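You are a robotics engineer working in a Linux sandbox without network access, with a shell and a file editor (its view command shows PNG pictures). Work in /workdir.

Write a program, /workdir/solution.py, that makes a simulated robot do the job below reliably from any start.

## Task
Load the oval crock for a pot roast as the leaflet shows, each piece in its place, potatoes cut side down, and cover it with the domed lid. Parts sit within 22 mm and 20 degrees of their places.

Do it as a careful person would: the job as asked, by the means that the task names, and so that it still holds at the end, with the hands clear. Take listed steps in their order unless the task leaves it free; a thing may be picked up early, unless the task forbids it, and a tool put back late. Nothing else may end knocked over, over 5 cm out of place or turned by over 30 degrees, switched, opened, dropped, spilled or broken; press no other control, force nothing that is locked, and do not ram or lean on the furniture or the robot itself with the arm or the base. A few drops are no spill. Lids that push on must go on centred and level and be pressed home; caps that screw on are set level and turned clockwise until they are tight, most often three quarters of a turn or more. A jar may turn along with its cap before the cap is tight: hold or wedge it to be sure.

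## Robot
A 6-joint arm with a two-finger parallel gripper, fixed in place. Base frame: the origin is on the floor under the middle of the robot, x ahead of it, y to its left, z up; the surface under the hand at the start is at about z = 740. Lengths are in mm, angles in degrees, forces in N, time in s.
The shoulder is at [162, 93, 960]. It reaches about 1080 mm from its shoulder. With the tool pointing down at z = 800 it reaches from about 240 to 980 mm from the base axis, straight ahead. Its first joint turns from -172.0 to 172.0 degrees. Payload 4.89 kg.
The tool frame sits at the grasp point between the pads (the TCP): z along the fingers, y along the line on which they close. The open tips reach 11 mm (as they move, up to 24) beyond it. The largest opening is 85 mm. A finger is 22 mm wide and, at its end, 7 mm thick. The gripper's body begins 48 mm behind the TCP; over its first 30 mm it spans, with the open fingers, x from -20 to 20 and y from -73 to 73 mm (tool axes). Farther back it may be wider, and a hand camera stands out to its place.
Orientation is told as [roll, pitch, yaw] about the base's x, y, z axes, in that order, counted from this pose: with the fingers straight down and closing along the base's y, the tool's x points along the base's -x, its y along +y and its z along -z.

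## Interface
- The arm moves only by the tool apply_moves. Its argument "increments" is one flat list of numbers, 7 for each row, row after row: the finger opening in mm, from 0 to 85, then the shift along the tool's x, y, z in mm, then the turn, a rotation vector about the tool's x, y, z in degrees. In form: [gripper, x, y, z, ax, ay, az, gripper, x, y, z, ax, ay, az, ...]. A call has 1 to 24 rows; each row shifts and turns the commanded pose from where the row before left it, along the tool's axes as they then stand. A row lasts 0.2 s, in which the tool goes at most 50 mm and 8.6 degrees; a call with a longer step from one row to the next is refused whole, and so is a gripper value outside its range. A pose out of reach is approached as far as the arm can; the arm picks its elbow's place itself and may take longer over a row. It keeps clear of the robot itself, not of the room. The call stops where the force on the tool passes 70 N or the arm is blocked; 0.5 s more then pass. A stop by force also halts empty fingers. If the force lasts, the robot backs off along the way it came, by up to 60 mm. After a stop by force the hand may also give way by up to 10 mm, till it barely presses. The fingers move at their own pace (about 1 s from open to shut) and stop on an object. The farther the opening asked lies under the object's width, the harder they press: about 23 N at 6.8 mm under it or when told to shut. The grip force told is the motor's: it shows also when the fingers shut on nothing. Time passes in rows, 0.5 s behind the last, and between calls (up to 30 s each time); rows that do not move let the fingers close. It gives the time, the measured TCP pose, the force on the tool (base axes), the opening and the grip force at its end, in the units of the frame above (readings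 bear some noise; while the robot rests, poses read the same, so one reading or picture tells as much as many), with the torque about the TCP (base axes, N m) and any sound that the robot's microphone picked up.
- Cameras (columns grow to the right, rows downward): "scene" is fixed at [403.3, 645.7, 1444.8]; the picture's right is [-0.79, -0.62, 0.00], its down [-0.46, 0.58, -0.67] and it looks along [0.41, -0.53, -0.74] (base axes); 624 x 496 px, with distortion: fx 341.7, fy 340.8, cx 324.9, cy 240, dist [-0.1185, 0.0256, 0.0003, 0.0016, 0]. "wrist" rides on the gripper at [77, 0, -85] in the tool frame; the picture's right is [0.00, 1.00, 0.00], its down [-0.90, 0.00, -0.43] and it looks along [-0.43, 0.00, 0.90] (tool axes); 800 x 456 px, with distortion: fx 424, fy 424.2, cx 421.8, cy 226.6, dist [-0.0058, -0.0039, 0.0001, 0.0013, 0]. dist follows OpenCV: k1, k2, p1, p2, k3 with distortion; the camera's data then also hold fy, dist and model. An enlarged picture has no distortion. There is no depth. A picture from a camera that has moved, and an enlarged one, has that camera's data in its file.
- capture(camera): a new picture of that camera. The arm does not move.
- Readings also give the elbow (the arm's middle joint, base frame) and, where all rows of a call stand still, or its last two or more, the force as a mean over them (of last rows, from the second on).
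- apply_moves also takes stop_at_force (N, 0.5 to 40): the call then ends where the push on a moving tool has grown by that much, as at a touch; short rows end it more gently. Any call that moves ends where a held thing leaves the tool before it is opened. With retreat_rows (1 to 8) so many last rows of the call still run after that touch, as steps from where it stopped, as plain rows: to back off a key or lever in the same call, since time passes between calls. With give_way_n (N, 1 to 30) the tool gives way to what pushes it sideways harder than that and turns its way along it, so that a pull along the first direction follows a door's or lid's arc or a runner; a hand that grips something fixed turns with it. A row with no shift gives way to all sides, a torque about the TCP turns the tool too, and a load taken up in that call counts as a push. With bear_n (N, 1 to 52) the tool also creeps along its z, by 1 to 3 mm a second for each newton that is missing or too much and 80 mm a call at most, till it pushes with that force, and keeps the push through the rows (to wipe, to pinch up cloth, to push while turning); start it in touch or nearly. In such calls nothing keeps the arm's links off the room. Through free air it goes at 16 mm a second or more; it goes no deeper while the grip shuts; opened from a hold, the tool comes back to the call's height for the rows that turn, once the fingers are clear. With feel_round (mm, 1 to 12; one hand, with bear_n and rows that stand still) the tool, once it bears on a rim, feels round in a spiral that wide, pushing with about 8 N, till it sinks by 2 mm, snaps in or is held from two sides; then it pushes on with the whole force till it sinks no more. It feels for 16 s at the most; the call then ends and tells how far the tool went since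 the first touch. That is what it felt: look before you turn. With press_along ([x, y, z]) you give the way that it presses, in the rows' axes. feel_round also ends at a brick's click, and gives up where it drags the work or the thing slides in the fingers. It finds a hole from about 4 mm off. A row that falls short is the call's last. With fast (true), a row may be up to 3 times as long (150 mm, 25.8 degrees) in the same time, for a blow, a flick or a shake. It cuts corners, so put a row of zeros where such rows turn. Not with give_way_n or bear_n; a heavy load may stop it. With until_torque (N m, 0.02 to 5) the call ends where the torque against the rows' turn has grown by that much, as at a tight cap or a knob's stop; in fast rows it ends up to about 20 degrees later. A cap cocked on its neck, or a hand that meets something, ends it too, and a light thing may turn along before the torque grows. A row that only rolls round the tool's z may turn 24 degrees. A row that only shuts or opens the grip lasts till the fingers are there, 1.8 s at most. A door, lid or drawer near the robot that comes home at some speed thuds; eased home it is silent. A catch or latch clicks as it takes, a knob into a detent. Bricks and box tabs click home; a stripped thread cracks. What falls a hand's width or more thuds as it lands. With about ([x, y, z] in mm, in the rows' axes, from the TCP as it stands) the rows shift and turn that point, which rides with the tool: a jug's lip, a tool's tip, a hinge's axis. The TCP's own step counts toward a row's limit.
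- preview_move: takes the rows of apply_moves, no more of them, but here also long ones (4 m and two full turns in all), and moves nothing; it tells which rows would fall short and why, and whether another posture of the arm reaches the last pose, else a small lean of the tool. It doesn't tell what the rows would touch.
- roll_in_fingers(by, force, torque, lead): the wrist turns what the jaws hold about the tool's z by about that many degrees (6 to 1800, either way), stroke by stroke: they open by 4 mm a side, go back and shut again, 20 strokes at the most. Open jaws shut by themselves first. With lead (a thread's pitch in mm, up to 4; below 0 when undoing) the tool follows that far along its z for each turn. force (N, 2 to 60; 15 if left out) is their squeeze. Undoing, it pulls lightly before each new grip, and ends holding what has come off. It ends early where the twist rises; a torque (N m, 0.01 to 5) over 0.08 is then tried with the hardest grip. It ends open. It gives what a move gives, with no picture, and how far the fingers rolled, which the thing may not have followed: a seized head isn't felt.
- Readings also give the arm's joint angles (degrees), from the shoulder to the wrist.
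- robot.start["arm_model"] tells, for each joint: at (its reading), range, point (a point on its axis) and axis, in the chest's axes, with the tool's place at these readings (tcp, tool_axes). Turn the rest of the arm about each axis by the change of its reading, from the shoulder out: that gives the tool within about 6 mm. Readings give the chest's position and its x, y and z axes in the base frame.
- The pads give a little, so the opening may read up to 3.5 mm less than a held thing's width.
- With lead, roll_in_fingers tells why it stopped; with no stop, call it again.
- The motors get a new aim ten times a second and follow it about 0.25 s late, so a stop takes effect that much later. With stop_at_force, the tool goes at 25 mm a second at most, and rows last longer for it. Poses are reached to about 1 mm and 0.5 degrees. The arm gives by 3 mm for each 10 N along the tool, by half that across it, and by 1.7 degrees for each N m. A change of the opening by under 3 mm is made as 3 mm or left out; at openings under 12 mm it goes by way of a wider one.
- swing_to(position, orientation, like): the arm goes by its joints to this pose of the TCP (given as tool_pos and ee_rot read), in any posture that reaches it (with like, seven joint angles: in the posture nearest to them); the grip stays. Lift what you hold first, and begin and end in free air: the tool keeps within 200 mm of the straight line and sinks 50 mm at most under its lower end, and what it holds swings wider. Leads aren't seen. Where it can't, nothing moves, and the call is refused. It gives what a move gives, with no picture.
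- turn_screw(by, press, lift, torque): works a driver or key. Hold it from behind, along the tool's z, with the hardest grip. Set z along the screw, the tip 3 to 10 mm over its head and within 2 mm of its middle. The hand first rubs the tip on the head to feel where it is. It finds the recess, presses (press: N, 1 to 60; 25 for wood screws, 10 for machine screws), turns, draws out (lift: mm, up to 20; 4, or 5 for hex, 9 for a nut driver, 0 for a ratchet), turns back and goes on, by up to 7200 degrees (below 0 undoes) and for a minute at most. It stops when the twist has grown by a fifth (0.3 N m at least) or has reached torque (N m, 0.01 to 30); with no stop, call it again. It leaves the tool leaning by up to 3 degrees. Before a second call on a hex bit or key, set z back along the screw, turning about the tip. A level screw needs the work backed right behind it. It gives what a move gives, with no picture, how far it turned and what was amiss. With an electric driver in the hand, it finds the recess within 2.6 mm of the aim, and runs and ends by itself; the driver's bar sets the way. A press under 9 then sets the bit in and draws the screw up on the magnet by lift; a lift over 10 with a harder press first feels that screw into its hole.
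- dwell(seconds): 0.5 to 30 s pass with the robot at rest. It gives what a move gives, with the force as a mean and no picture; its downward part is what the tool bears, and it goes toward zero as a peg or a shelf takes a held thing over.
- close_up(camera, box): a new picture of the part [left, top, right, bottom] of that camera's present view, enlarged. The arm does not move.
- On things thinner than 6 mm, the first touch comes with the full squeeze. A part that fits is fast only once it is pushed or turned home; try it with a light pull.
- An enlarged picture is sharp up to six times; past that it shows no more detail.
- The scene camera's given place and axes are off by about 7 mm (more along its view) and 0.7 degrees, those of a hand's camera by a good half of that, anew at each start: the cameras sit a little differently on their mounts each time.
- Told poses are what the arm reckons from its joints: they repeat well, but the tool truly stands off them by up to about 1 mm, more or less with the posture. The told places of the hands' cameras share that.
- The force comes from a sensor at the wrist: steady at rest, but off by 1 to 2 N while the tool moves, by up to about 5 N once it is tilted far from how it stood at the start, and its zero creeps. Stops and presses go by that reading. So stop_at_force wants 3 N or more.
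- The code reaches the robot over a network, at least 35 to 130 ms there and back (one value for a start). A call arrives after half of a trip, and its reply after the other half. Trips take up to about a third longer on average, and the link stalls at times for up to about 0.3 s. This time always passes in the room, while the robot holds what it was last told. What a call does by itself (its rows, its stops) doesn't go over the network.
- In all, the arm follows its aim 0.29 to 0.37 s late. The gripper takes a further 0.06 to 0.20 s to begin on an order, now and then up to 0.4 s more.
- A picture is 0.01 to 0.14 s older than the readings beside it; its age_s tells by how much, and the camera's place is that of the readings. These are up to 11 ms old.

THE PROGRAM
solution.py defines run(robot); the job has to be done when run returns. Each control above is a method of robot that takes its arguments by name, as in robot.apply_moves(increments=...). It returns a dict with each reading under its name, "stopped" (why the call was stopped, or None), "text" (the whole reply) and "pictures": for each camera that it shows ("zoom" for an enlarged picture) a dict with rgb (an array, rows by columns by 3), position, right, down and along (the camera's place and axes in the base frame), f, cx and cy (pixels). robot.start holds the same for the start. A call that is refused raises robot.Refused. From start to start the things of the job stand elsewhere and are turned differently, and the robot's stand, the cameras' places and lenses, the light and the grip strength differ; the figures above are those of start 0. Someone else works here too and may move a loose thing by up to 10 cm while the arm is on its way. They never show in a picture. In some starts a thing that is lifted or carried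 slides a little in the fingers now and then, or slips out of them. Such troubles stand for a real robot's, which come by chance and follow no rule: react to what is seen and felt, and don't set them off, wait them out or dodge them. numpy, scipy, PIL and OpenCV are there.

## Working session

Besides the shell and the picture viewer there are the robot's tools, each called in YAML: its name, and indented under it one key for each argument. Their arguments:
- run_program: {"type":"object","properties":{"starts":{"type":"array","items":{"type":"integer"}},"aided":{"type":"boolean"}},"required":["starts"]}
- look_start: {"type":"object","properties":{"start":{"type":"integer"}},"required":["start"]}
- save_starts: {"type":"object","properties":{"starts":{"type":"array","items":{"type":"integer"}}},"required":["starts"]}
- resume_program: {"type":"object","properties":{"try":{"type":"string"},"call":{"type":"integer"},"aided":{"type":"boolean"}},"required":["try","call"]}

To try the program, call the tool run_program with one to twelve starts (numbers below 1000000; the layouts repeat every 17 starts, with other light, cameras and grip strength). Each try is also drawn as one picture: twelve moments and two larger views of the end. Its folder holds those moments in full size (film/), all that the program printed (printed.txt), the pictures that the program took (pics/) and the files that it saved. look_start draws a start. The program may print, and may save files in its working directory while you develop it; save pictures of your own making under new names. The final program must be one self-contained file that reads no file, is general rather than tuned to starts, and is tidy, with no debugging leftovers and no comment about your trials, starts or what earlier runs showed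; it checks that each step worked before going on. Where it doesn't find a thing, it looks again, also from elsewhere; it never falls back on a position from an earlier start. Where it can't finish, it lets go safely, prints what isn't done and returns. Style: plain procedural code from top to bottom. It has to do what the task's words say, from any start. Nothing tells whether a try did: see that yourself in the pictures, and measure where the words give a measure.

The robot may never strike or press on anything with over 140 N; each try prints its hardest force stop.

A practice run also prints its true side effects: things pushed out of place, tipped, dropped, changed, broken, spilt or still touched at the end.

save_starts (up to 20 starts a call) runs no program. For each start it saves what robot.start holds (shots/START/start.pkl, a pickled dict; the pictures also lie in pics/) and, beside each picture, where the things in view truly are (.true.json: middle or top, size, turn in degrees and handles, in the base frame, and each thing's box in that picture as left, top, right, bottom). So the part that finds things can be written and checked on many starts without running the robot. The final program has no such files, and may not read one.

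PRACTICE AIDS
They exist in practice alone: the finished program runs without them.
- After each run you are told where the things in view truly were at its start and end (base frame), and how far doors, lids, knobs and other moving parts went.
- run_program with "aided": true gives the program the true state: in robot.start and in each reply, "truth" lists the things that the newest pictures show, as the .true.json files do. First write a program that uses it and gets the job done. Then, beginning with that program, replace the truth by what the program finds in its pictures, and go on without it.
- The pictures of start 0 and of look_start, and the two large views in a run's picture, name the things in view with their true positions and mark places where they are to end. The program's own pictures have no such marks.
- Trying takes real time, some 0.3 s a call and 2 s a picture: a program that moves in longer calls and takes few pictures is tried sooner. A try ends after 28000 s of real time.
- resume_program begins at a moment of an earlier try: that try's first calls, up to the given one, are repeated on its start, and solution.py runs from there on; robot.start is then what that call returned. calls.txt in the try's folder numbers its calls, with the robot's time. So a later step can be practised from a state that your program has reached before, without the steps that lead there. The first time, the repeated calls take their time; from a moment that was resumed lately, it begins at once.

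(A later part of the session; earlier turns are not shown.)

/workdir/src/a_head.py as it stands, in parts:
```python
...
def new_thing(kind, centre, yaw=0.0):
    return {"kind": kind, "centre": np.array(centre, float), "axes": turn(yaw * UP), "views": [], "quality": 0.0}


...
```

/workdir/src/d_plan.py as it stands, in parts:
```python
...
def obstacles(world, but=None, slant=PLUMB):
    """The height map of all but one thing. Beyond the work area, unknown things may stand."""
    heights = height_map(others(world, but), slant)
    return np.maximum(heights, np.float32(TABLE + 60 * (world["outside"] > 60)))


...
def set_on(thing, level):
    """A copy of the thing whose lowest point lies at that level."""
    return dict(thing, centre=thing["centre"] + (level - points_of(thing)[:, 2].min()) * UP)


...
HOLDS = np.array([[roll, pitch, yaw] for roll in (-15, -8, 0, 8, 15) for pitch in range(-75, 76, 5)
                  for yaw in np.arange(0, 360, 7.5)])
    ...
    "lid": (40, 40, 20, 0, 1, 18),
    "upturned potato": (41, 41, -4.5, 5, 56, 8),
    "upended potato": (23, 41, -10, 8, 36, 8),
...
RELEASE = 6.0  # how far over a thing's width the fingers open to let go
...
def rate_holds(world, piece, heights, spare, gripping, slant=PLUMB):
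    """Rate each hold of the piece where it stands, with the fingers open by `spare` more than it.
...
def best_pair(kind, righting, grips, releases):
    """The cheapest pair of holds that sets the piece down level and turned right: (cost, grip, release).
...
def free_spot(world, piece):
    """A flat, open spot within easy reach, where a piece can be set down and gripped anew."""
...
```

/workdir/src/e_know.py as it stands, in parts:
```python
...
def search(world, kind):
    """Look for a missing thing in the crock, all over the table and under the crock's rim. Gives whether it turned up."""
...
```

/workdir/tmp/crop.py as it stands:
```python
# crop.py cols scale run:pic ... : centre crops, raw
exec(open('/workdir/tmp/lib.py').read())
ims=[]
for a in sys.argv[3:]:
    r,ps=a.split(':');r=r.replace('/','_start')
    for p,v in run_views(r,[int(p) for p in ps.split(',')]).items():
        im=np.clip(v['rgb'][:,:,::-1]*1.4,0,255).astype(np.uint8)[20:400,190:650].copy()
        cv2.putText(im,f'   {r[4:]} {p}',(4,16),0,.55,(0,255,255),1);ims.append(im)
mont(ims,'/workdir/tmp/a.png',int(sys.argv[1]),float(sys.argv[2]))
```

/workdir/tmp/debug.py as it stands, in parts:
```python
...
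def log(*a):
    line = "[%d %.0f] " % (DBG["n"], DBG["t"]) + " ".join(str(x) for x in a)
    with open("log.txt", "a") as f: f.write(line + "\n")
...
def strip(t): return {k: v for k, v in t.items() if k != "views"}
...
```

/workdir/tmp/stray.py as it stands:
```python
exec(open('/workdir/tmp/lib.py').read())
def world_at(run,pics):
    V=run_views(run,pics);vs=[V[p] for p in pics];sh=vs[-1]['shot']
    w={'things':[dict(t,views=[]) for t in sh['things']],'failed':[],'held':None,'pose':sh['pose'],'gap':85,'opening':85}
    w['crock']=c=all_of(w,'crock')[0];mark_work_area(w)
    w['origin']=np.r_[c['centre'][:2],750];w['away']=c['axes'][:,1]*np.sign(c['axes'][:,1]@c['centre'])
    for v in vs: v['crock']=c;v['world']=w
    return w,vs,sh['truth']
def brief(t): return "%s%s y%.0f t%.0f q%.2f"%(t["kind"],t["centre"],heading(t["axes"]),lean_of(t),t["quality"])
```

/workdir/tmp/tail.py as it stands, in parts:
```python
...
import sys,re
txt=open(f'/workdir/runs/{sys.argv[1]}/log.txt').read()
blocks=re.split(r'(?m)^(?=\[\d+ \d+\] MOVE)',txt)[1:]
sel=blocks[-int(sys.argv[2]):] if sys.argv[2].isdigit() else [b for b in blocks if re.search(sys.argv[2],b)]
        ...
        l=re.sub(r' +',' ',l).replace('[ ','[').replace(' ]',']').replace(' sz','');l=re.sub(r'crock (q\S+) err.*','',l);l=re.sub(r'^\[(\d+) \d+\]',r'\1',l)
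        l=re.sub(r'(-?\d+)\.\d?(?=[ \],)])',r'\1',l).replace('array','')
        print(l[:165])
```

run_program:
  starts: [0,8,26,27,29,31]
  aided: true

```text
start 0: the program ran to its end; ended at 2588 s after 1191 calls; force stops 0; side effects: none; picture: runs/032_start0/film.png
truly, at the start (base frame, mm): oval crock middle [777.0, 312.0, 776.0], turned -93.0 degrees; tied roast middle [534.0, 322.0, 779.0], turned -85.0 degrees; domed lid middle [711.0, 714.0, 783.0], turned -84.0 degrees; onion slice middle [859.0, -8.0, 758.0], turned -100.0 degrees; onion slice middle [695.0, 18.0, 758.0], turned -95.0 degrees; onion slice middle [1015.0, -30.0, 748.0], turned -99.0 degrees; potato half middle [629.0, -278.0, 751.0], turned -153.0 degrees; potato half middle [509.0, 130.0, 751.0], turned 77.0 degrees; potato half middle [769.0, -80.0, 761.0], turned 97.0 degrees; potato half middle [535.0, -252.0, 761.0], turned -146.0 degrees; potato half middle [692.0, -207.0, 761.0], turned 17.0 degrees; potato half middle [626.0, -68.0, 761.0], turned -89.0 degrees; carrot slice middle [468.0, -107.0, 750.0], turned 24.0 degrees; carrot slice middle [488.0, -188.0, 750.0], turned -67.0 degrees; carrot slice middle [866.0, -213.0, 760.0], turned 173.0 degrees; carrot slice middle [700.0, -64.0, 760.0], turned -91.0 degrees
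truly, at the end (base frame, mm): oval crock middle [777.0, 312.0, 776.0], turned -93.0 degrees; tied roast middle [780.0, 316.0, 791.0], turned -92.0 degrees; domed lid middle [711.0, 714.0, 783.0], turned -84.0 degrees; onion slice middle [778.0, 252.0, 754.0], turned 177.0 degrees; onion slice middle [780.0, 313.0, 754.0], turned -51.0 degrees; onion slice middle [783.0, 378.0, 754.0], turned -90.0 degrees; potato half middle [840.0, 395.0, 757.0], turned -34.0 degrees; potato half middle [724.0, 402.0, 757.0], turned 19.0 degrees; potato half middle [855.0, 307.0, 757.0], turned 129.0 degrees; potato half middle [833.0, 223.0, 757.0], turned -143.0 degrees; potato half middle [698.0, 319.0, 757.0], turned 54.0 degrees; potato half middle [699.0, 237.0, 757.0], turned 4.0 degrees; carrot slice middle [853.0, 260.0, 756.0], turned -170.0 degrees; carrot slice middle [701.0, 363.0, 756.0], turned -115.0 degrees; carrot slice middle [629.0, 140.0, 750.0], turned 161.0 degrees; carrot slice middle [860.0, 362.0, 756.0], turned -151.0 degrees
Not done: potato, carrot, butter, lid
t=2588 cpu=421 calls=1191 {'MOVE': 62, 'staging': 21, 'pick False': 23, 'PUT FAILED': 13, 'TRAVEL FAILED': 11, 'LOST': 2, 'left the tool': 7}

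start 8: the program ran to its end; ended at 1309 s after 577 calls; force stops 0; side effects: none; picture: runs/032_start8/film.png
truly, at the start (base frame, mm): oval crock middle [591.0, 5.0, 776.0], turned -89.0 degrees; tied roast middle [335.0, -8.0, 779.0], turned -87.0 degrees; domed lid middle [511.0, 391.0, 783.0], turned -91.0 degrees; onion slice middle [659.0, -308.0, 758.0], turned -100.0 degrees; onion slice middle [859.0, -384.0, 748.0], turned 100.0 degrees; onion slice middle [666.0, -545.0, 758.0], turned 94.0 degrees; potato half middle [493.0, -303.0, 761.0], turned -89.0 degrees; potato half middle [298.0, -432.0, 758.0], turned -41.0 degrees; potato half middle [390.0, -212.0, 751.0], turned -10.0 degrees; potato half middle [584.0, -304.0, 761.0], turned 155.0 degrees; potato half middle [292.0, -181.0, 751.0], turned -68.0 degrees; potato half middle [426.0, -368.0, 761.0], turned -89.0 degrees; carrot slice middle [282.0, -360.0, 750.0], turned 83.0 degrees; carrot slice middle [314.0, -580.0, 750.0], turned 27.0 degrees; carrot slice middle [740.0, -311.0, 750.0], turned -153.0 degrees; carrot slice middle [500.0, -364.0, 760.0], turned -91.0 degrees
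truly, at the end (base frame, mm): oval crock middle [591.0, 5.0, 776.0], turned -89.0 degrees; tied roast middle [590.0, 4.0, 791.0], turned -89.0 degrees; domed lid middle [511.0, 391.0, 783.0], turned -91.0 degrees; onion slice middle [592.0, -59.0, 754.0], turned -112.0 degrees; onion slice middle [593.0, 5.0, 754.0], turned 119.0 degrees; onion slice middle [588.0, 69.0, 754.0], turned 128.0 degrees; potato half middle [671.0, 8.0, 757.0], turned -50.0 degrees; potato half middle [463.0, 196.0, 751.0], turned -66.0 degrees; potato half middle [390.0, -212.0, 751.0], turned -10.0 degrees; potato half middle [645.0, -88.0, 757.0], turned 173.0 degrees; potato half middle [292.0, -181.0, 751.0], turned -68.0 degrees; potato half middle [512.0, 3.0, 757.0], turned -40.0 degrees; carrot slice middle [282.0, -360.0, 750.0], turned 83.0 degrees; carrot slice middle [314.0, -580.0, 750.0], turned 27.0 degrees; carrot slice middle [740.0, -311.0, 750.0], turned -153.0 degrees; carrot slice middle [500.0, -364.0, 760.0], turned -91.0 degrees
Not done: potato, carrot, celery, herbs, butter, lid
t=1309 cpu=318 calls=577 {'MOVE': 33, 'staging': 23, 'pick False': 1, 'PUT FAILED': 3, 'TRAVEL FAILED': 3, 'LOST': 1, 'left the tool': 2}

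start 26: the program ran to its end; ended at 1134 s after 493 calls; force stops 0; side effects: none; picture: runs/032_start26/film.png
truly, at the start (base frame, mm): oval crock middle [713.0, 367.0, 776.0], turned -90.0 degrees; tied roast middle [486.0, 356.0, 779.0], turned -85.0 degrees; domed lid middle [636.0, 763.0, 783.0], turned -93.0 degrees; onion slice middle [809.0, 42.0, 758.0], turned -100.0 degrees; onion slice middle [838.0, -73.0, 758.0], turned -175.0 degrees; onion slice middle [809.0, -195.0, 758.0], turned -41.0 degrees; potato half middle [563.0, -172.0, 761.0], turned 117.0 degrees; potato half middle [641.0, -200.0, 761.0], turned -69.0 degrees; potato half middle [499.0, -90.0, 761.0], turned -93.0 degrees; potato half middle [430.0, -179.0, 751.0], turned 71.0 degrees; potato half middle [531.0, 50.0, 761.0], turned -2.0 degrees; potato half middle [576.0, -18.0, 761.0], turned -89.0 degrees; carrot slice middle [419.0, -100.0, 750.0], turned -137.0 degrees; carrot slice middle [471.0, -252.0, 750.0], turned 130.0 degrees; carrot slice middle [518.0, 140.0, 750.0], turned 121.0 degrees; carrot slice middle [650.0, -14.0, 760.0], turned -91.0 degrees
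truly, at the end (base frame, mm): oval crock middle [713.0, 367.0, 776.0], turned -90.0 degrees; tied roast middle [713.0, 365.0, 791.0], turned -91.0 degrees; domed lid middle [714.0, 367.0, 843.0], turned 180.0 degrees; onion slice middle [712.0, 427.0, 754.0], turned -172.0 degrees; onion slice middle [712.0, 308.0, 754.0], turned 2.0 degrees; potato half middle [632.0, 368.0, 757.0], turned 165.0 degrees; potato half middle [792.0, 367.0, 757.0], turned -24.0 degrees; potato half middle [772.0, 280.0, 757.0], turned -129.0 degrees; potato half middle [653.0, 457.0, 757.0], turned 49.0 degrees; potato half middle [653.0, 282.0, 757.0], turned 112.0 degrees; potato half middle [771.0, 454.0, 757.0], turned 1.0 degrees; carrot slice middle [633.0, 322.0, 756.0], turned -117.0 degrees; carrot slice middle [790.0, 322.0, 756.0], turned -166.0 degrees; carrot slice middle [632.0, 414.0, 756.0], turned 75.0 degrees; carrot slice middle [790.0, 412.0, 756.0], turned -89.0 degrees; celery piece middle [713.0, 251.0, 754.0], turned -90.0 degrees
The crock is loaded and covered.
t=1133 cpu=176 calls=493 {'MOVE': 32, 'staging': 2, 'PUT FAILED': 10, 'TRAVEL FAILED': 10}

start 27: the program ran to its end; ended at 1329 s after 546 calls; force stops 0; side effects: none; picture: runs/032_start27/film.png
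truly, at the start (base frame, mm): oval crock middle [817.0, 397.0, 776.0], turned -87.0 degrees; tied roast middle [572.0, 413.0, 779.0], turned -86.0 degrees; domed lid middle [754.0, 783.0, 783.0], turned -86.0 degrees; onion slice middle [909.0, 92.0, 758.0], turned -100.0 degrees; onion slice middle [688.0, -44.0, 758.0], turned -105.0 degrees; onion slice middle [1091.0, -13.0, 748.0], turned 110.0 degrees; potato half middle [611.0, 71.0, 761.0], turned 82.0 degrees; potato half middle [798.0, 95.0, 761.0], turned -159.0 degrees; potato half middle [544.0, -156.0, 757.0], turned -94.0 degrees; potato half middle [507.0, 2.0, 751.0], turned 144.0 degrees; potato half middle [540.0, 197.0, 751.0], turned 9.0 degrees; potato half middle [676.0, 32.0, 761.0], turned -89.0 degrees; carrot slice middle [612.0, -148.0, 760.0], turned -74.0 degrees; carrot slice middle [998.0, -107.0, 750.0], turned -1.0 degrees; carrot slice middle [673.0, 113.0, 760.0], turned 39.0 degrees; carrot slice middle [750.0, 36.0, 760.0], turned -91.0 degrees
truly, at the end (base frame, mm): oval crock middle [817.0, 397.0, 776.0], turned -87.0 degrees; tied roast middle [819.0, 395.0, 791.0], turned -89.0 degrees; domed lid middle [754.0, 783.0, 783.0], turned -86.0 degrees; onion slice middle [822.0, 336.0, 754.0], turned -79.0 degrees; onion slice middle [816.0, 456.0, 754.0], turned 173.0 degrees; potato half middle [762.0, 305.0, 757.0], turned 132.0 degrees; potato half middle [897.0, 400.0, 757.0], turned -175.0 degrees; potato half middle [755.0, 482.0, 757.0], turned -139.0 degrees; potato half middle [871.0, 484.0, 757.0], turned -169.0 degrees; potato half middle [880.0, 314.0, 757.0], turned -35.0 degrees; potato half middle [736.0, 392.0, 757.0], turned -29.0 degrees; carrot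 slice middle [864.0, 346.0, 761.0], turned -72.0 degrees; carrot slice middle [744.0, 347.0, 756.0], turned -79.0 degrees; carrot slice middle [898.0, 353.0, 756.0], turned 64.0 degrees; carrot slice middle [736.0, 441.0, 756.0], turned -128.0 degrees; celery piece middle [820.0, -49.0, 758.0], turned -60.0 degrees
Not done: carrot, celery, herbs, butter, lid
t=1329 cpu=214 calls=546 {'MOVE': 36, 'staging': 8, 'pick False': 14, 'PUT FAILED': 7, 'TRAVEL FAILED': 7, 'LOST': 1, 'SEARCH': 1, 'left the tool': 2}

start 29: the program ran to its end; ended at 1064 s after 442 calls; force stops 0; side effects: none; picture: runs/032_start29/film.png
truly, at the start (base frame, mm): oval crock middle [776.0, 346.0, 776.0], turned -90.0 degrees; tied roast middle [544.0, 336.0, 779.0], turned -86.0 degrees; domed lid middle [686.0, 731.0, 783.0], turned -93.0 degrees; onion slice middle [859.0, 42.0, 758.0], turned -100.0 degrees; onion slice middle [1021.0, -99.0, 748.0], turned -70.0 degrees; onion slice middle [617.0, -231.0, 748.0], turned -176.0 degrees; potato half middle [554.0, -140.0, 761.0], turned -96.0 degrees; potato half middle [478.0, -116.0, 751.0], turned 159.0 degrees; potato half middle [470.0, 63.0, 751.0], turned 111.0 degrees; potato half middle [656.0, 54.0, 761.0], turned -135.0 degrees; potato half middle [787.0, -115.0, 761.0], turned -91.0 degrees; potato half middle [626.0, -18.0, 761.0], turned -89.0 degrees; carrot slice middle [481.0, -182.0, 750.0], turned -176.0 degrees; carrot slice middle [879.0, -237.0, 750.0], turned -78.0 degrees; carrot slice middle [469.0, 134.0, 750.0], turned 4.0 degrees; carrot slice middle [700.0, -14.0, 760.0], turned -91.0 degrees
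truly, at the end (base frame, mm): oval crock middle [776.0, 346.0, 776.0], turned -90.0 degrees; tied roast middle [778.0, 343.0, 791.0], turned -92.0 degrees; domed lid middle [775.0, 347.0, 843.0], turned 179.0 degrees; onion slice middle [776.0, 410.0, 754.0], turned -44.0 degrees; potato half middle [716.0, 261.0, 757.0], turned -31.0 degrees; potato half middle [833.0, 261.0, 757.0], turned 140.0 degrees; potato half middle [717.0, 435.0, 757.0], turned 83.0 degrees; potato half middle [694.0, 348.0, 757.0], turned -110.0 degrees; potato half middle [856.0, 347.0, 757.0], turned -58.0 degrees; potato half middle [835.0, 431.0, 757.0], turned -39.0 degrees; carrot slice middle [853.0, 299.0, 756.0], turned -119.0 degrees; carrot slice middle [696.0, 303.0, 756.0], turned -47.0 degrees; carrot slice middle [855.0, 391.0, 756.0], turned -37.0 degrees; carrot slice middle [698.0, 393.0, 756.0], turned -61.0 degrees; celery piece middle [776.0, 231.0, 754.0], turned 90.0 degrees; celery piece middle [778.0, 461.0, 754.0], turned 90.0 degrees
The crock is loaded and covered.
t=1063 cpu=106 calls=442 {'MOVE': 28, 'staging': 1, 'PUT FAILED': 7, 'TRAVEL FAILED': 7}

start 31: the program ran to its end; ended at 1597 s after 663 calls; force stops 0; side effects: none; picture: runs/032_start31/film.png
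truly, at the start (base frame, mm): oval crock middle [819.0, 242.0, 776.0], turned -91.0 degrees; tied roast middle [583.0, 230.0, 779.0], turned -85.0 degrees; domed lid middle [780.0, 673.0, 783.0], turned -94.0 degrees; onion slice middle [909.0, -58.0, 758.0], turned -100.0 degrees; onion slice middle [965.0, -278.0, 755.0], turned -135.0 degrees; onion slice middle [828.0, -205.0, 758.0], turned -173.0 degrees; potato half middle [574.0, -314.0, 758.0], turned 142.0 degrees; potato half middle [931.0, -139.0, 761.0], turned 59.0 degrees; potato half middle [690.0, -22.0, 761.0], turned 155.0 degrees; potato half middle [662.0, -291.0, 761.0], turned 24.0 degrees; potato half middle [530.0, -24.0, 751.0], turned -68.0 degrees; potato half middle [676.0, -118.0, 761.0], turned -89.0 degrees; carrot slice middle [735.0, -278.0, 760.0], turned -127.0 degrees; carrot slice middle [612.0, -181.0, 760.0], turned -30.0 degrees; carrot slice middle [627.0, 46.0, 750.0], turned -55.0 degrees; carrot slice middle [750.0, -114.0, 760.0], turned -91.0 degrees
truly, at the end (base frame, mm): oval crock middle [819.0, 242.0, 776.0], turned -91.0 degrees; tied roast middle [820.0, 242.0, 791.0], turned -91.0 degrees; domed lid middle [820.0, 243.0, 843.0], turned 179.0 degrees; onion slice middle [823.0, 182.0, 754.0], turned -61.0 degrees; potato half middle [877.0, 155.0, 757.0], turned 163.0 degrees; potato half middle [898.0, 240.0, 757.0], turned 80.0 degrees; potato half middle [761.0, 157.0, 757.0], turned -7.0 degrees; potato half middle [739.0, 244.0, 757.0], turned 92.0 degrees; potato half middle [762.0, 332.0, 757.0], turned -86.0 degrees; potato half middle [879.0, 328.0, 757.0], turned -30.0 degrees; carrot slice middle [742.0, 196.0, 756.0], turned -113.0 degrees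; carrot slice middle [897.0, 287.0, 756.0], turned -61.0 degrees; carrot slice middle [897.0, 196.0, 756.0], turned -51.0 degrees; carrot slice middle [741.0, 289.0, 756.0], turned -176.0 degrees; celery piece middle [822.0, 357.0, 754.0], turned -91.0 degrees; celery piece middle [818.0, 127.0, 754.0], turned -91.0 degrees
The crock is loaded and covered.
t=1597 cpu=235 calls=663 {'MOVE': 43, 'staging': 8, 'pick False': 6, 'PUT FAILED': 14, 'TRAVEL FAILED': 14, 'LOST': 1}
```

```bash
cd /workdir; cat > tmp/moves.py <<'E'
# moves.py run first count : one line per move
import sys,re
txt=open(f'/workdir/runs/{sys.argv[1]}/log.txt').read()
blocks=re.split(r'(?m)^(?=\[\d+ \d+\] MOVE)',txt)[1:]
a=int(sys.argv[2]);
def c(l):
    l=re.sub(r' +',' ',l).replace('[ ','[').replace(' ]',']');return re.sub(r'(-?\d+)\.\d?(?=[ \],)])',r'\1',l)
for i,b in list(enumerate(blocks))[a:a+int(sys.argv[3])]:
    L=b.split('\n');m=c(L[0]);m=re.sub(r'^\[(\d+) \d+\] MOVE',r'\1',m).replace('staging','S').replace('cost ','c').replace('upturned','UT').replace('upended','UE')
    ex=[]
    for l in L[1:]:
        if 'aim pic' in l: ex.append('p'+re.search(r'pic (\d+)',l)[1]+(' GONE' if 'None' in l else '')+' '+(re.search(r'tt\d+',l) or [''])[0])
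        elif 'DROP' in l: ex.append('DROP')
        elif 'pick False' in l: ex.append('NOPICK')
        elif 'PUT FAILED' in l and 'DROP' not in b: ex.append('NOPUT')
        elif 'stop: touch' in l and 'pick False' in b: ex.append('touch'+c(re.search(r'\[[^\]]*\]',l[12:])[0]))
        elif ' grip ' in l and 'pick False' in b: ex.append(' '.join(re.findall(r'>[\d.]+\(\d+',l)[-2:]))
        elif 'LOST' in l: ex.append('LOST')
        elif 'SEARCH' in l: ex.append('SEARCH')
    print(i,m.strip(),'|',' '.join(ex))
E
echo == 8; python3 tmp/moves.py 032_start8 8 9; echo == 27; python3 tmp/moves.py 032_start27 16 10; echo == 0; python3 tmp/moves.py 032_start0 26 20; echo == 31;  python3 tmp/moves.py 032_start31 0 50 | grep " S\|NOPICK"
```

```text
== 8
8 134 potato[425 -368 761] y-2 t0 q0.99 -> [510 3 757] c0 [0 0 300] [0 0 255] | p36 tt0
9 148 potato[297 -432 758] y-2 t18 q0.99 -> [529 90 757] c0 [0 0 210] [0 0 232] | p38 tt20 DROP
10 163 UT potato[493 41 757] y2 t9 q1.00 -> [462 196 751] c53 [-8 20 337] [-8 20 30] S | p42 tt164
11 181 UT potato[458 196 751] y-4 t0 q1.00 -> [462 196 751] c40 [0 0 7] [0 0 0] S | p46 tt180
12 199 UT potato[460 196 750] y-11 t3 q1.00 -> [462 196 751] c40 [0 0 7] [0 0 0] S | p50 tt180
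13 217 UT potato[462 195 751] y-12 t3 q1.00 -> [462 196 751] c40 [0 0 0] [0 0 0] S | p54 tt180
14 235 UT potato[462 195 751] y-10 t3 q1.00 -> [462 196 751] c40 [0 0 0] [0 0 0] S | p58 tt180
15 253 UT potato[462 195 751] y-4 t3 q1.00 -> [462 196 751] c40 [0 0 352] [0 0 0] S | p62 tt180
16 271 UT potato[462 196 751] y-6 t3 q1.00 -> [462 196 751] c40 [0 0 0] [0 0 0] S | p66 tt180
== 27
16 279 carrot[1000 -108 750] y1 t0 q0.97 -> [737 438 756] c7 [0 -15 345] [-8 -15 45] | p58 tt0 DROP
17 294 carrot[842 180 750] y-3 t0 q0.92 -> [741 346 756] c11 [0 35 277] [8 25 262] slant [4 -41 75] | p62 tt0 DROP
18 309 carrot[824 157 756] y0 t27 q0.96 -> [741 346 756] c11 [0 40 270] [8 25 262] | p66 tt152
19 325 carrot[751 35 760] y1 t0 q0.98 -> [737 438 756] c7 [0 15 352] [8 15 225] | p68 tt0
20 341 carrot[674 113 760] y-3 t0 q0.99 -> [900 353 756] c9 [0 -20 0] [8 -20 285] | p70 tt0
21 357 carrot[613 -148 759] y-7 t0 q1.00 -> [896 445 756] c10 [0 -20 337] [-8 -20 255] | p72 tt0 DROP
22 373 carrot[868 338 801] y17 t48 q0.62 -> [690 208 750] c17 [0 -45 345] [0 -45 60] S | p76 tt90 >25.3(0 >22.4(0 NOPICK
23 390 carrot[866 338 803] y39 t48 q0.60 -> [896 445 756] c17 [-8 -35 15] [-15 -25 262] | p80 GONE tt90 NOPICK
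24 400 carrot[866 339 805] y53 t48 q0.59 -> [895 445 756] c17 [-8 -35 0] [-15 -25 262] | p84 GONE tt90 NOPICK
25 410 carrot[865 338 805] y63 t48 q0.61 -> [895 445 756] c13 [0 -35 330] [-15 -25 262] | p88 GONE tt90 NOPICK
== 0
26 439 potato[634 123 751] y0 t0 q0.99 -> [723 401 757] c0 [0 0 0] [0 0 232] | p102 tt0
27 453 carrot[865 -213 759] y-4 t0 q0.99 -> [695 270 756] c7 [0 15 337] [0 15 255] | p104 tt0
28 467 carrot[699 -64 760] y3 t0 q0.99 -> [859 353 756] c6 [0 -10 337] [0 -10 307] | p106 tt0 DROP
29 482 carrot[779 207 760] y-5 t21 q0.74 -> [859 353 756] c19 [8 -5 292] [15 -15 307] | p110 tt180
30 500 carrot[487 -188 750] y-1 t0 q0.97 -> [700 362 756] c10 [0 15 0] [8 15 225] | p114 tt0
31 515 carrot[467 -107 750] y5 t0 q0.99 -> [853 261 756] c10 [0 20 322] [15 20 52] | p116 tt0
32 530 celery[934 -49 748] y46 t0 q0.99 -> [770 196 754] c3 [0 10 270] [0 10 270] | p118  DROP
33 544 celery[885 19 757] y82 t0 q1.00 -> [770 196 754] c0 [0 5 270] [0 5 270] | p122 
34 558 celery[756 -295 748] y140 t0 q0.99 -> [783 426 754] c1 [0 -5 90] [0 -5 270] | p124 
35 574 herbs[958 -174 747] y72 t0 q0.92 -> [778 315 827] c0 [0 -5 270] [0 -5 270] | p126 
36 588 butter[699 -140 756] y8 t0 q0.99 -> [781 360 825] c0 [0 0 0] [0 0 270] | p128  DROP
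37 606 potato[712 230 757] y61 t0 q0.92 -> [628 140 751] c43 [-15 -5 285] [-15 -5 7] S | p132 tt0 >35.3(0 >32.3(0 NOPICK
38 621 butter[728 198 760] y41 t15 q0.86 -> [781 360 825] c34 [-15 -15 180] [-15 -15 270] | p136  touch[727 198 797] NOPICK
39 632 butter[728 197 758] y40 t15 q0.85 -> [781 360 825] c42 [-15 -15 180] [-15 -15 270] | p140  touch[726 198 802] NOPICK
40 639 potato[710 225 757] y70 t0 q0.95 -> [628 140 751] c35 [-8 15 345] [-8 15 15] S | p142 tt0 >35.7(0 >32.7(0 NOPICK
41 655 butter[732 196 763] y34 t48 q0.85 -> [774 270 825] c35 [8 60 270] [0 55 0] | p146  touch[734 203 795] >22.8(0 >22.8(0 NOPICK
42 697 potato[713 222 757] y70 t0 q0.97 -> [630 138 751] c35 [-15 -10 322] [-15 -10 7] S | p150 tt0 touch[710 225 788] NOPICK
43 708 butter[733 195 757] y40 t12 q0.82 -> [781 360 825] c50 [-15 -15 180] [-15 -15 270] | p154  touch[739 200 791] >22.4(0 >22.4(0 NOPICK
44 747 butter[734 196 753] y48 t3 q0.87 -> [781 361 825] c43 [15 30 0] [15 30 270] | p156  >23.2(0 >22.0(0 NOPICK
45 785 butter[730 200 753] y48 t0 q0.88 -> [776 270 825] c60 [15 20 0] [15 20 270] | p158  >23.2(0 >22.4(0 NOPICK
== 31
6 112 potato[931 -138 761] y-1 t0 q0.99 -> [900 241 757] c0 [0 0 345] [0 0 277] | p30 GONE tt0 NOPICK LOST
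9 153 UT potato[760 171 757] y-5 t21 q1.00 -> [672 412 751] c41 [0 10 37] [0 10 352] S | p40 tt164
10 171 UT potato[669 412 750] y-16 t6 q0.99 -> [670 414 781] c23 [0 70 112] [0 -60 292] S | p44 tt180
14 235 UT potato[734 124 819] y-8 t55 q0.76 -> [672 412 781] c23 [0 -70 217] [0 70 97] S | p58 tt0 >36.1(0 >31.9(0 NOPICK
15 251 UT potato[733 124 814] y-6 t51 q0.76 -> [672 412 781] c32 [8 -55 187] [0 70 97] S | p62 tt0 >36.1(0 >31.9(0 NOPICK
16 266 UT potato[728 128 814] y-10 t51 q0.57 -> [672 412 781] c33 [0 -55 217] [0 70 97] S | p66 tt0 >36.1(0 >31.9(0 NOPICK
17 281 UT potato[730 128 818] y-11 t58 q0.93 -> [672 412 781] c32 [-8 -55 247] [0 70 97] S | p70 tt0 touch[716 116 839] NOPICK
18 292 UT potato[729 122 809] y-9 t58 q0.78 -> [672 412 781] c47 [-8 -60 225] [0 70 97] S | p74 tt0 touch[721 113 830] >36.1(1 >32.8(2 NOPICK
26 412 rolled carrot[735 -66 765] y102 t0 q0.93 -> [690 -68 790] c17 [0 -40 270] [0 50 345] S | p96 tt90
```

```bash
cd /workdir; cat > tmp/t22.py <<'E'
exec(open('/workdir/tmp/stray.py').read())
w,vs,T=world_at('032_start8',[50])
p=[t for t in w['things'] if t['kind']=='upturned potato'][0];print(brief(p))
h=obstacles(w,p);spot=free_spot(w,p)
c,pos,wd=rate_holds(w,p,h,16,True)
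print('grip',[(a,round(c[HOLDS[:,1]==a].min(),1)) for a in range(-75,76,5) if abs(a)>40])
tg=set_on(new_thing('potato',spot),spot[2]+30);r=rate_holds(w,tg,h,RELEASE,False)[0]
print([(a,round(r[HOLDS[:,1]==a].min(),1)) for a in range(-75,76,5) if abs(a)>40],best_pair('upturned potato',True,c,r))
E
python3 tmp/t22.py | sed 's/np.float64//g; s/np.int64//g'; python3 tmp/crop.py 3 1 032/31:55,56,57 032/27:73,74,75; grep -A3 "DROP" runs/032_start31/log.txt | grep -m3 -A1 "^.23[0-9]"; grep -m2 "FOUND upturned potato.73[0-9]" runs/032_start31/log.txt
```

```text
upturned potato[460.6 196.1 750.8] y-11 t3 q1.00
grip [(-75, (inf)), (-70, (inf)), (-65, (inf)), (-60, (inf)), (-55, (13.4)), (-50, (2.2)), (-45, (1.9)), (45, (1.9)), (50, (2.2)), (55, (2.4)), (60, (3.4)), (65, (inf)), (70, (inf)), (75, (inf))]
[(-75, (inf)), (-70, (inf)), (-65, (inf)), (-60, (inf)), (-55, (2.4)), (-50, (2.1)), (-45, (1.8)), (45, (1.9)), (50, (2.1)), (55, (2.3)), (60, (2.6)), (65, (18.1)), (70, (inf)), (75, (inf))] ((inf), (3697), (3697))
[235 606]   FOUND upturned potato[734.9 124.7 819. ] y-8 t55 q0.76 err[-8.1 57.7 68. ] ty-173.0 tt0 sz
--
[235 606]   FOUND upturned potato[734.9 124.7 819. ] y-8 t55 q0.76 err[-8.1 57.7 68. ] ty-173.0 tt0 sz
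```

View /workdir/tmp/a.png

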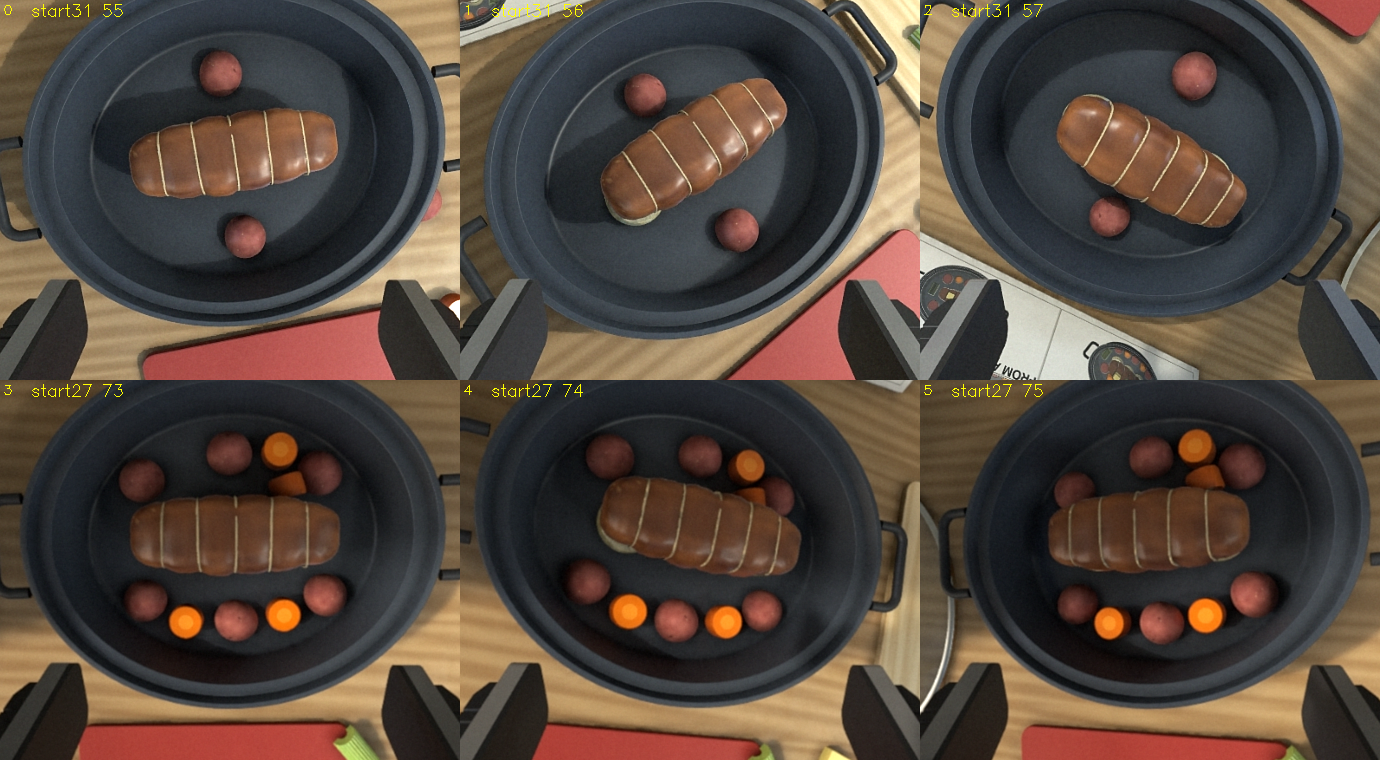

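```bash
cd /workdir; wc -l src/*.py; ls; ls tmp
```

```text
  203 src/a_head.py
  283 src/b_see.py
   98 src/c_arm.py
  306 src/d_plan.py
  297 src/e_know.py
  246 src/f_job.py
 1433 total
pics
runs
shots
solution.py
src
src_v1
start0
tmp
a.png
base0.py
build.py
cam.py
crop.py
debug.py
e1.py
extra_truth.pkl
fits.pkl
lib.py
mont.py
moves.py
o1.txt
o2.txt
odd.py
rows.pkl
s1.png
s2.png
show.py
slide.py
stray.py
sub.py
t1.py
t10.py
t11.py
t12.py
t13.py
t14.py
t15.py
t16.py
t17.py
t18.py
t19.py
t2.py
t20.py
t21.py
t22.py
t23.py
t3.py
t4.py
t5.py
t6.py
t7.py
t8.py
t9.py
tail.py
true_mount.pkl
x.py
```

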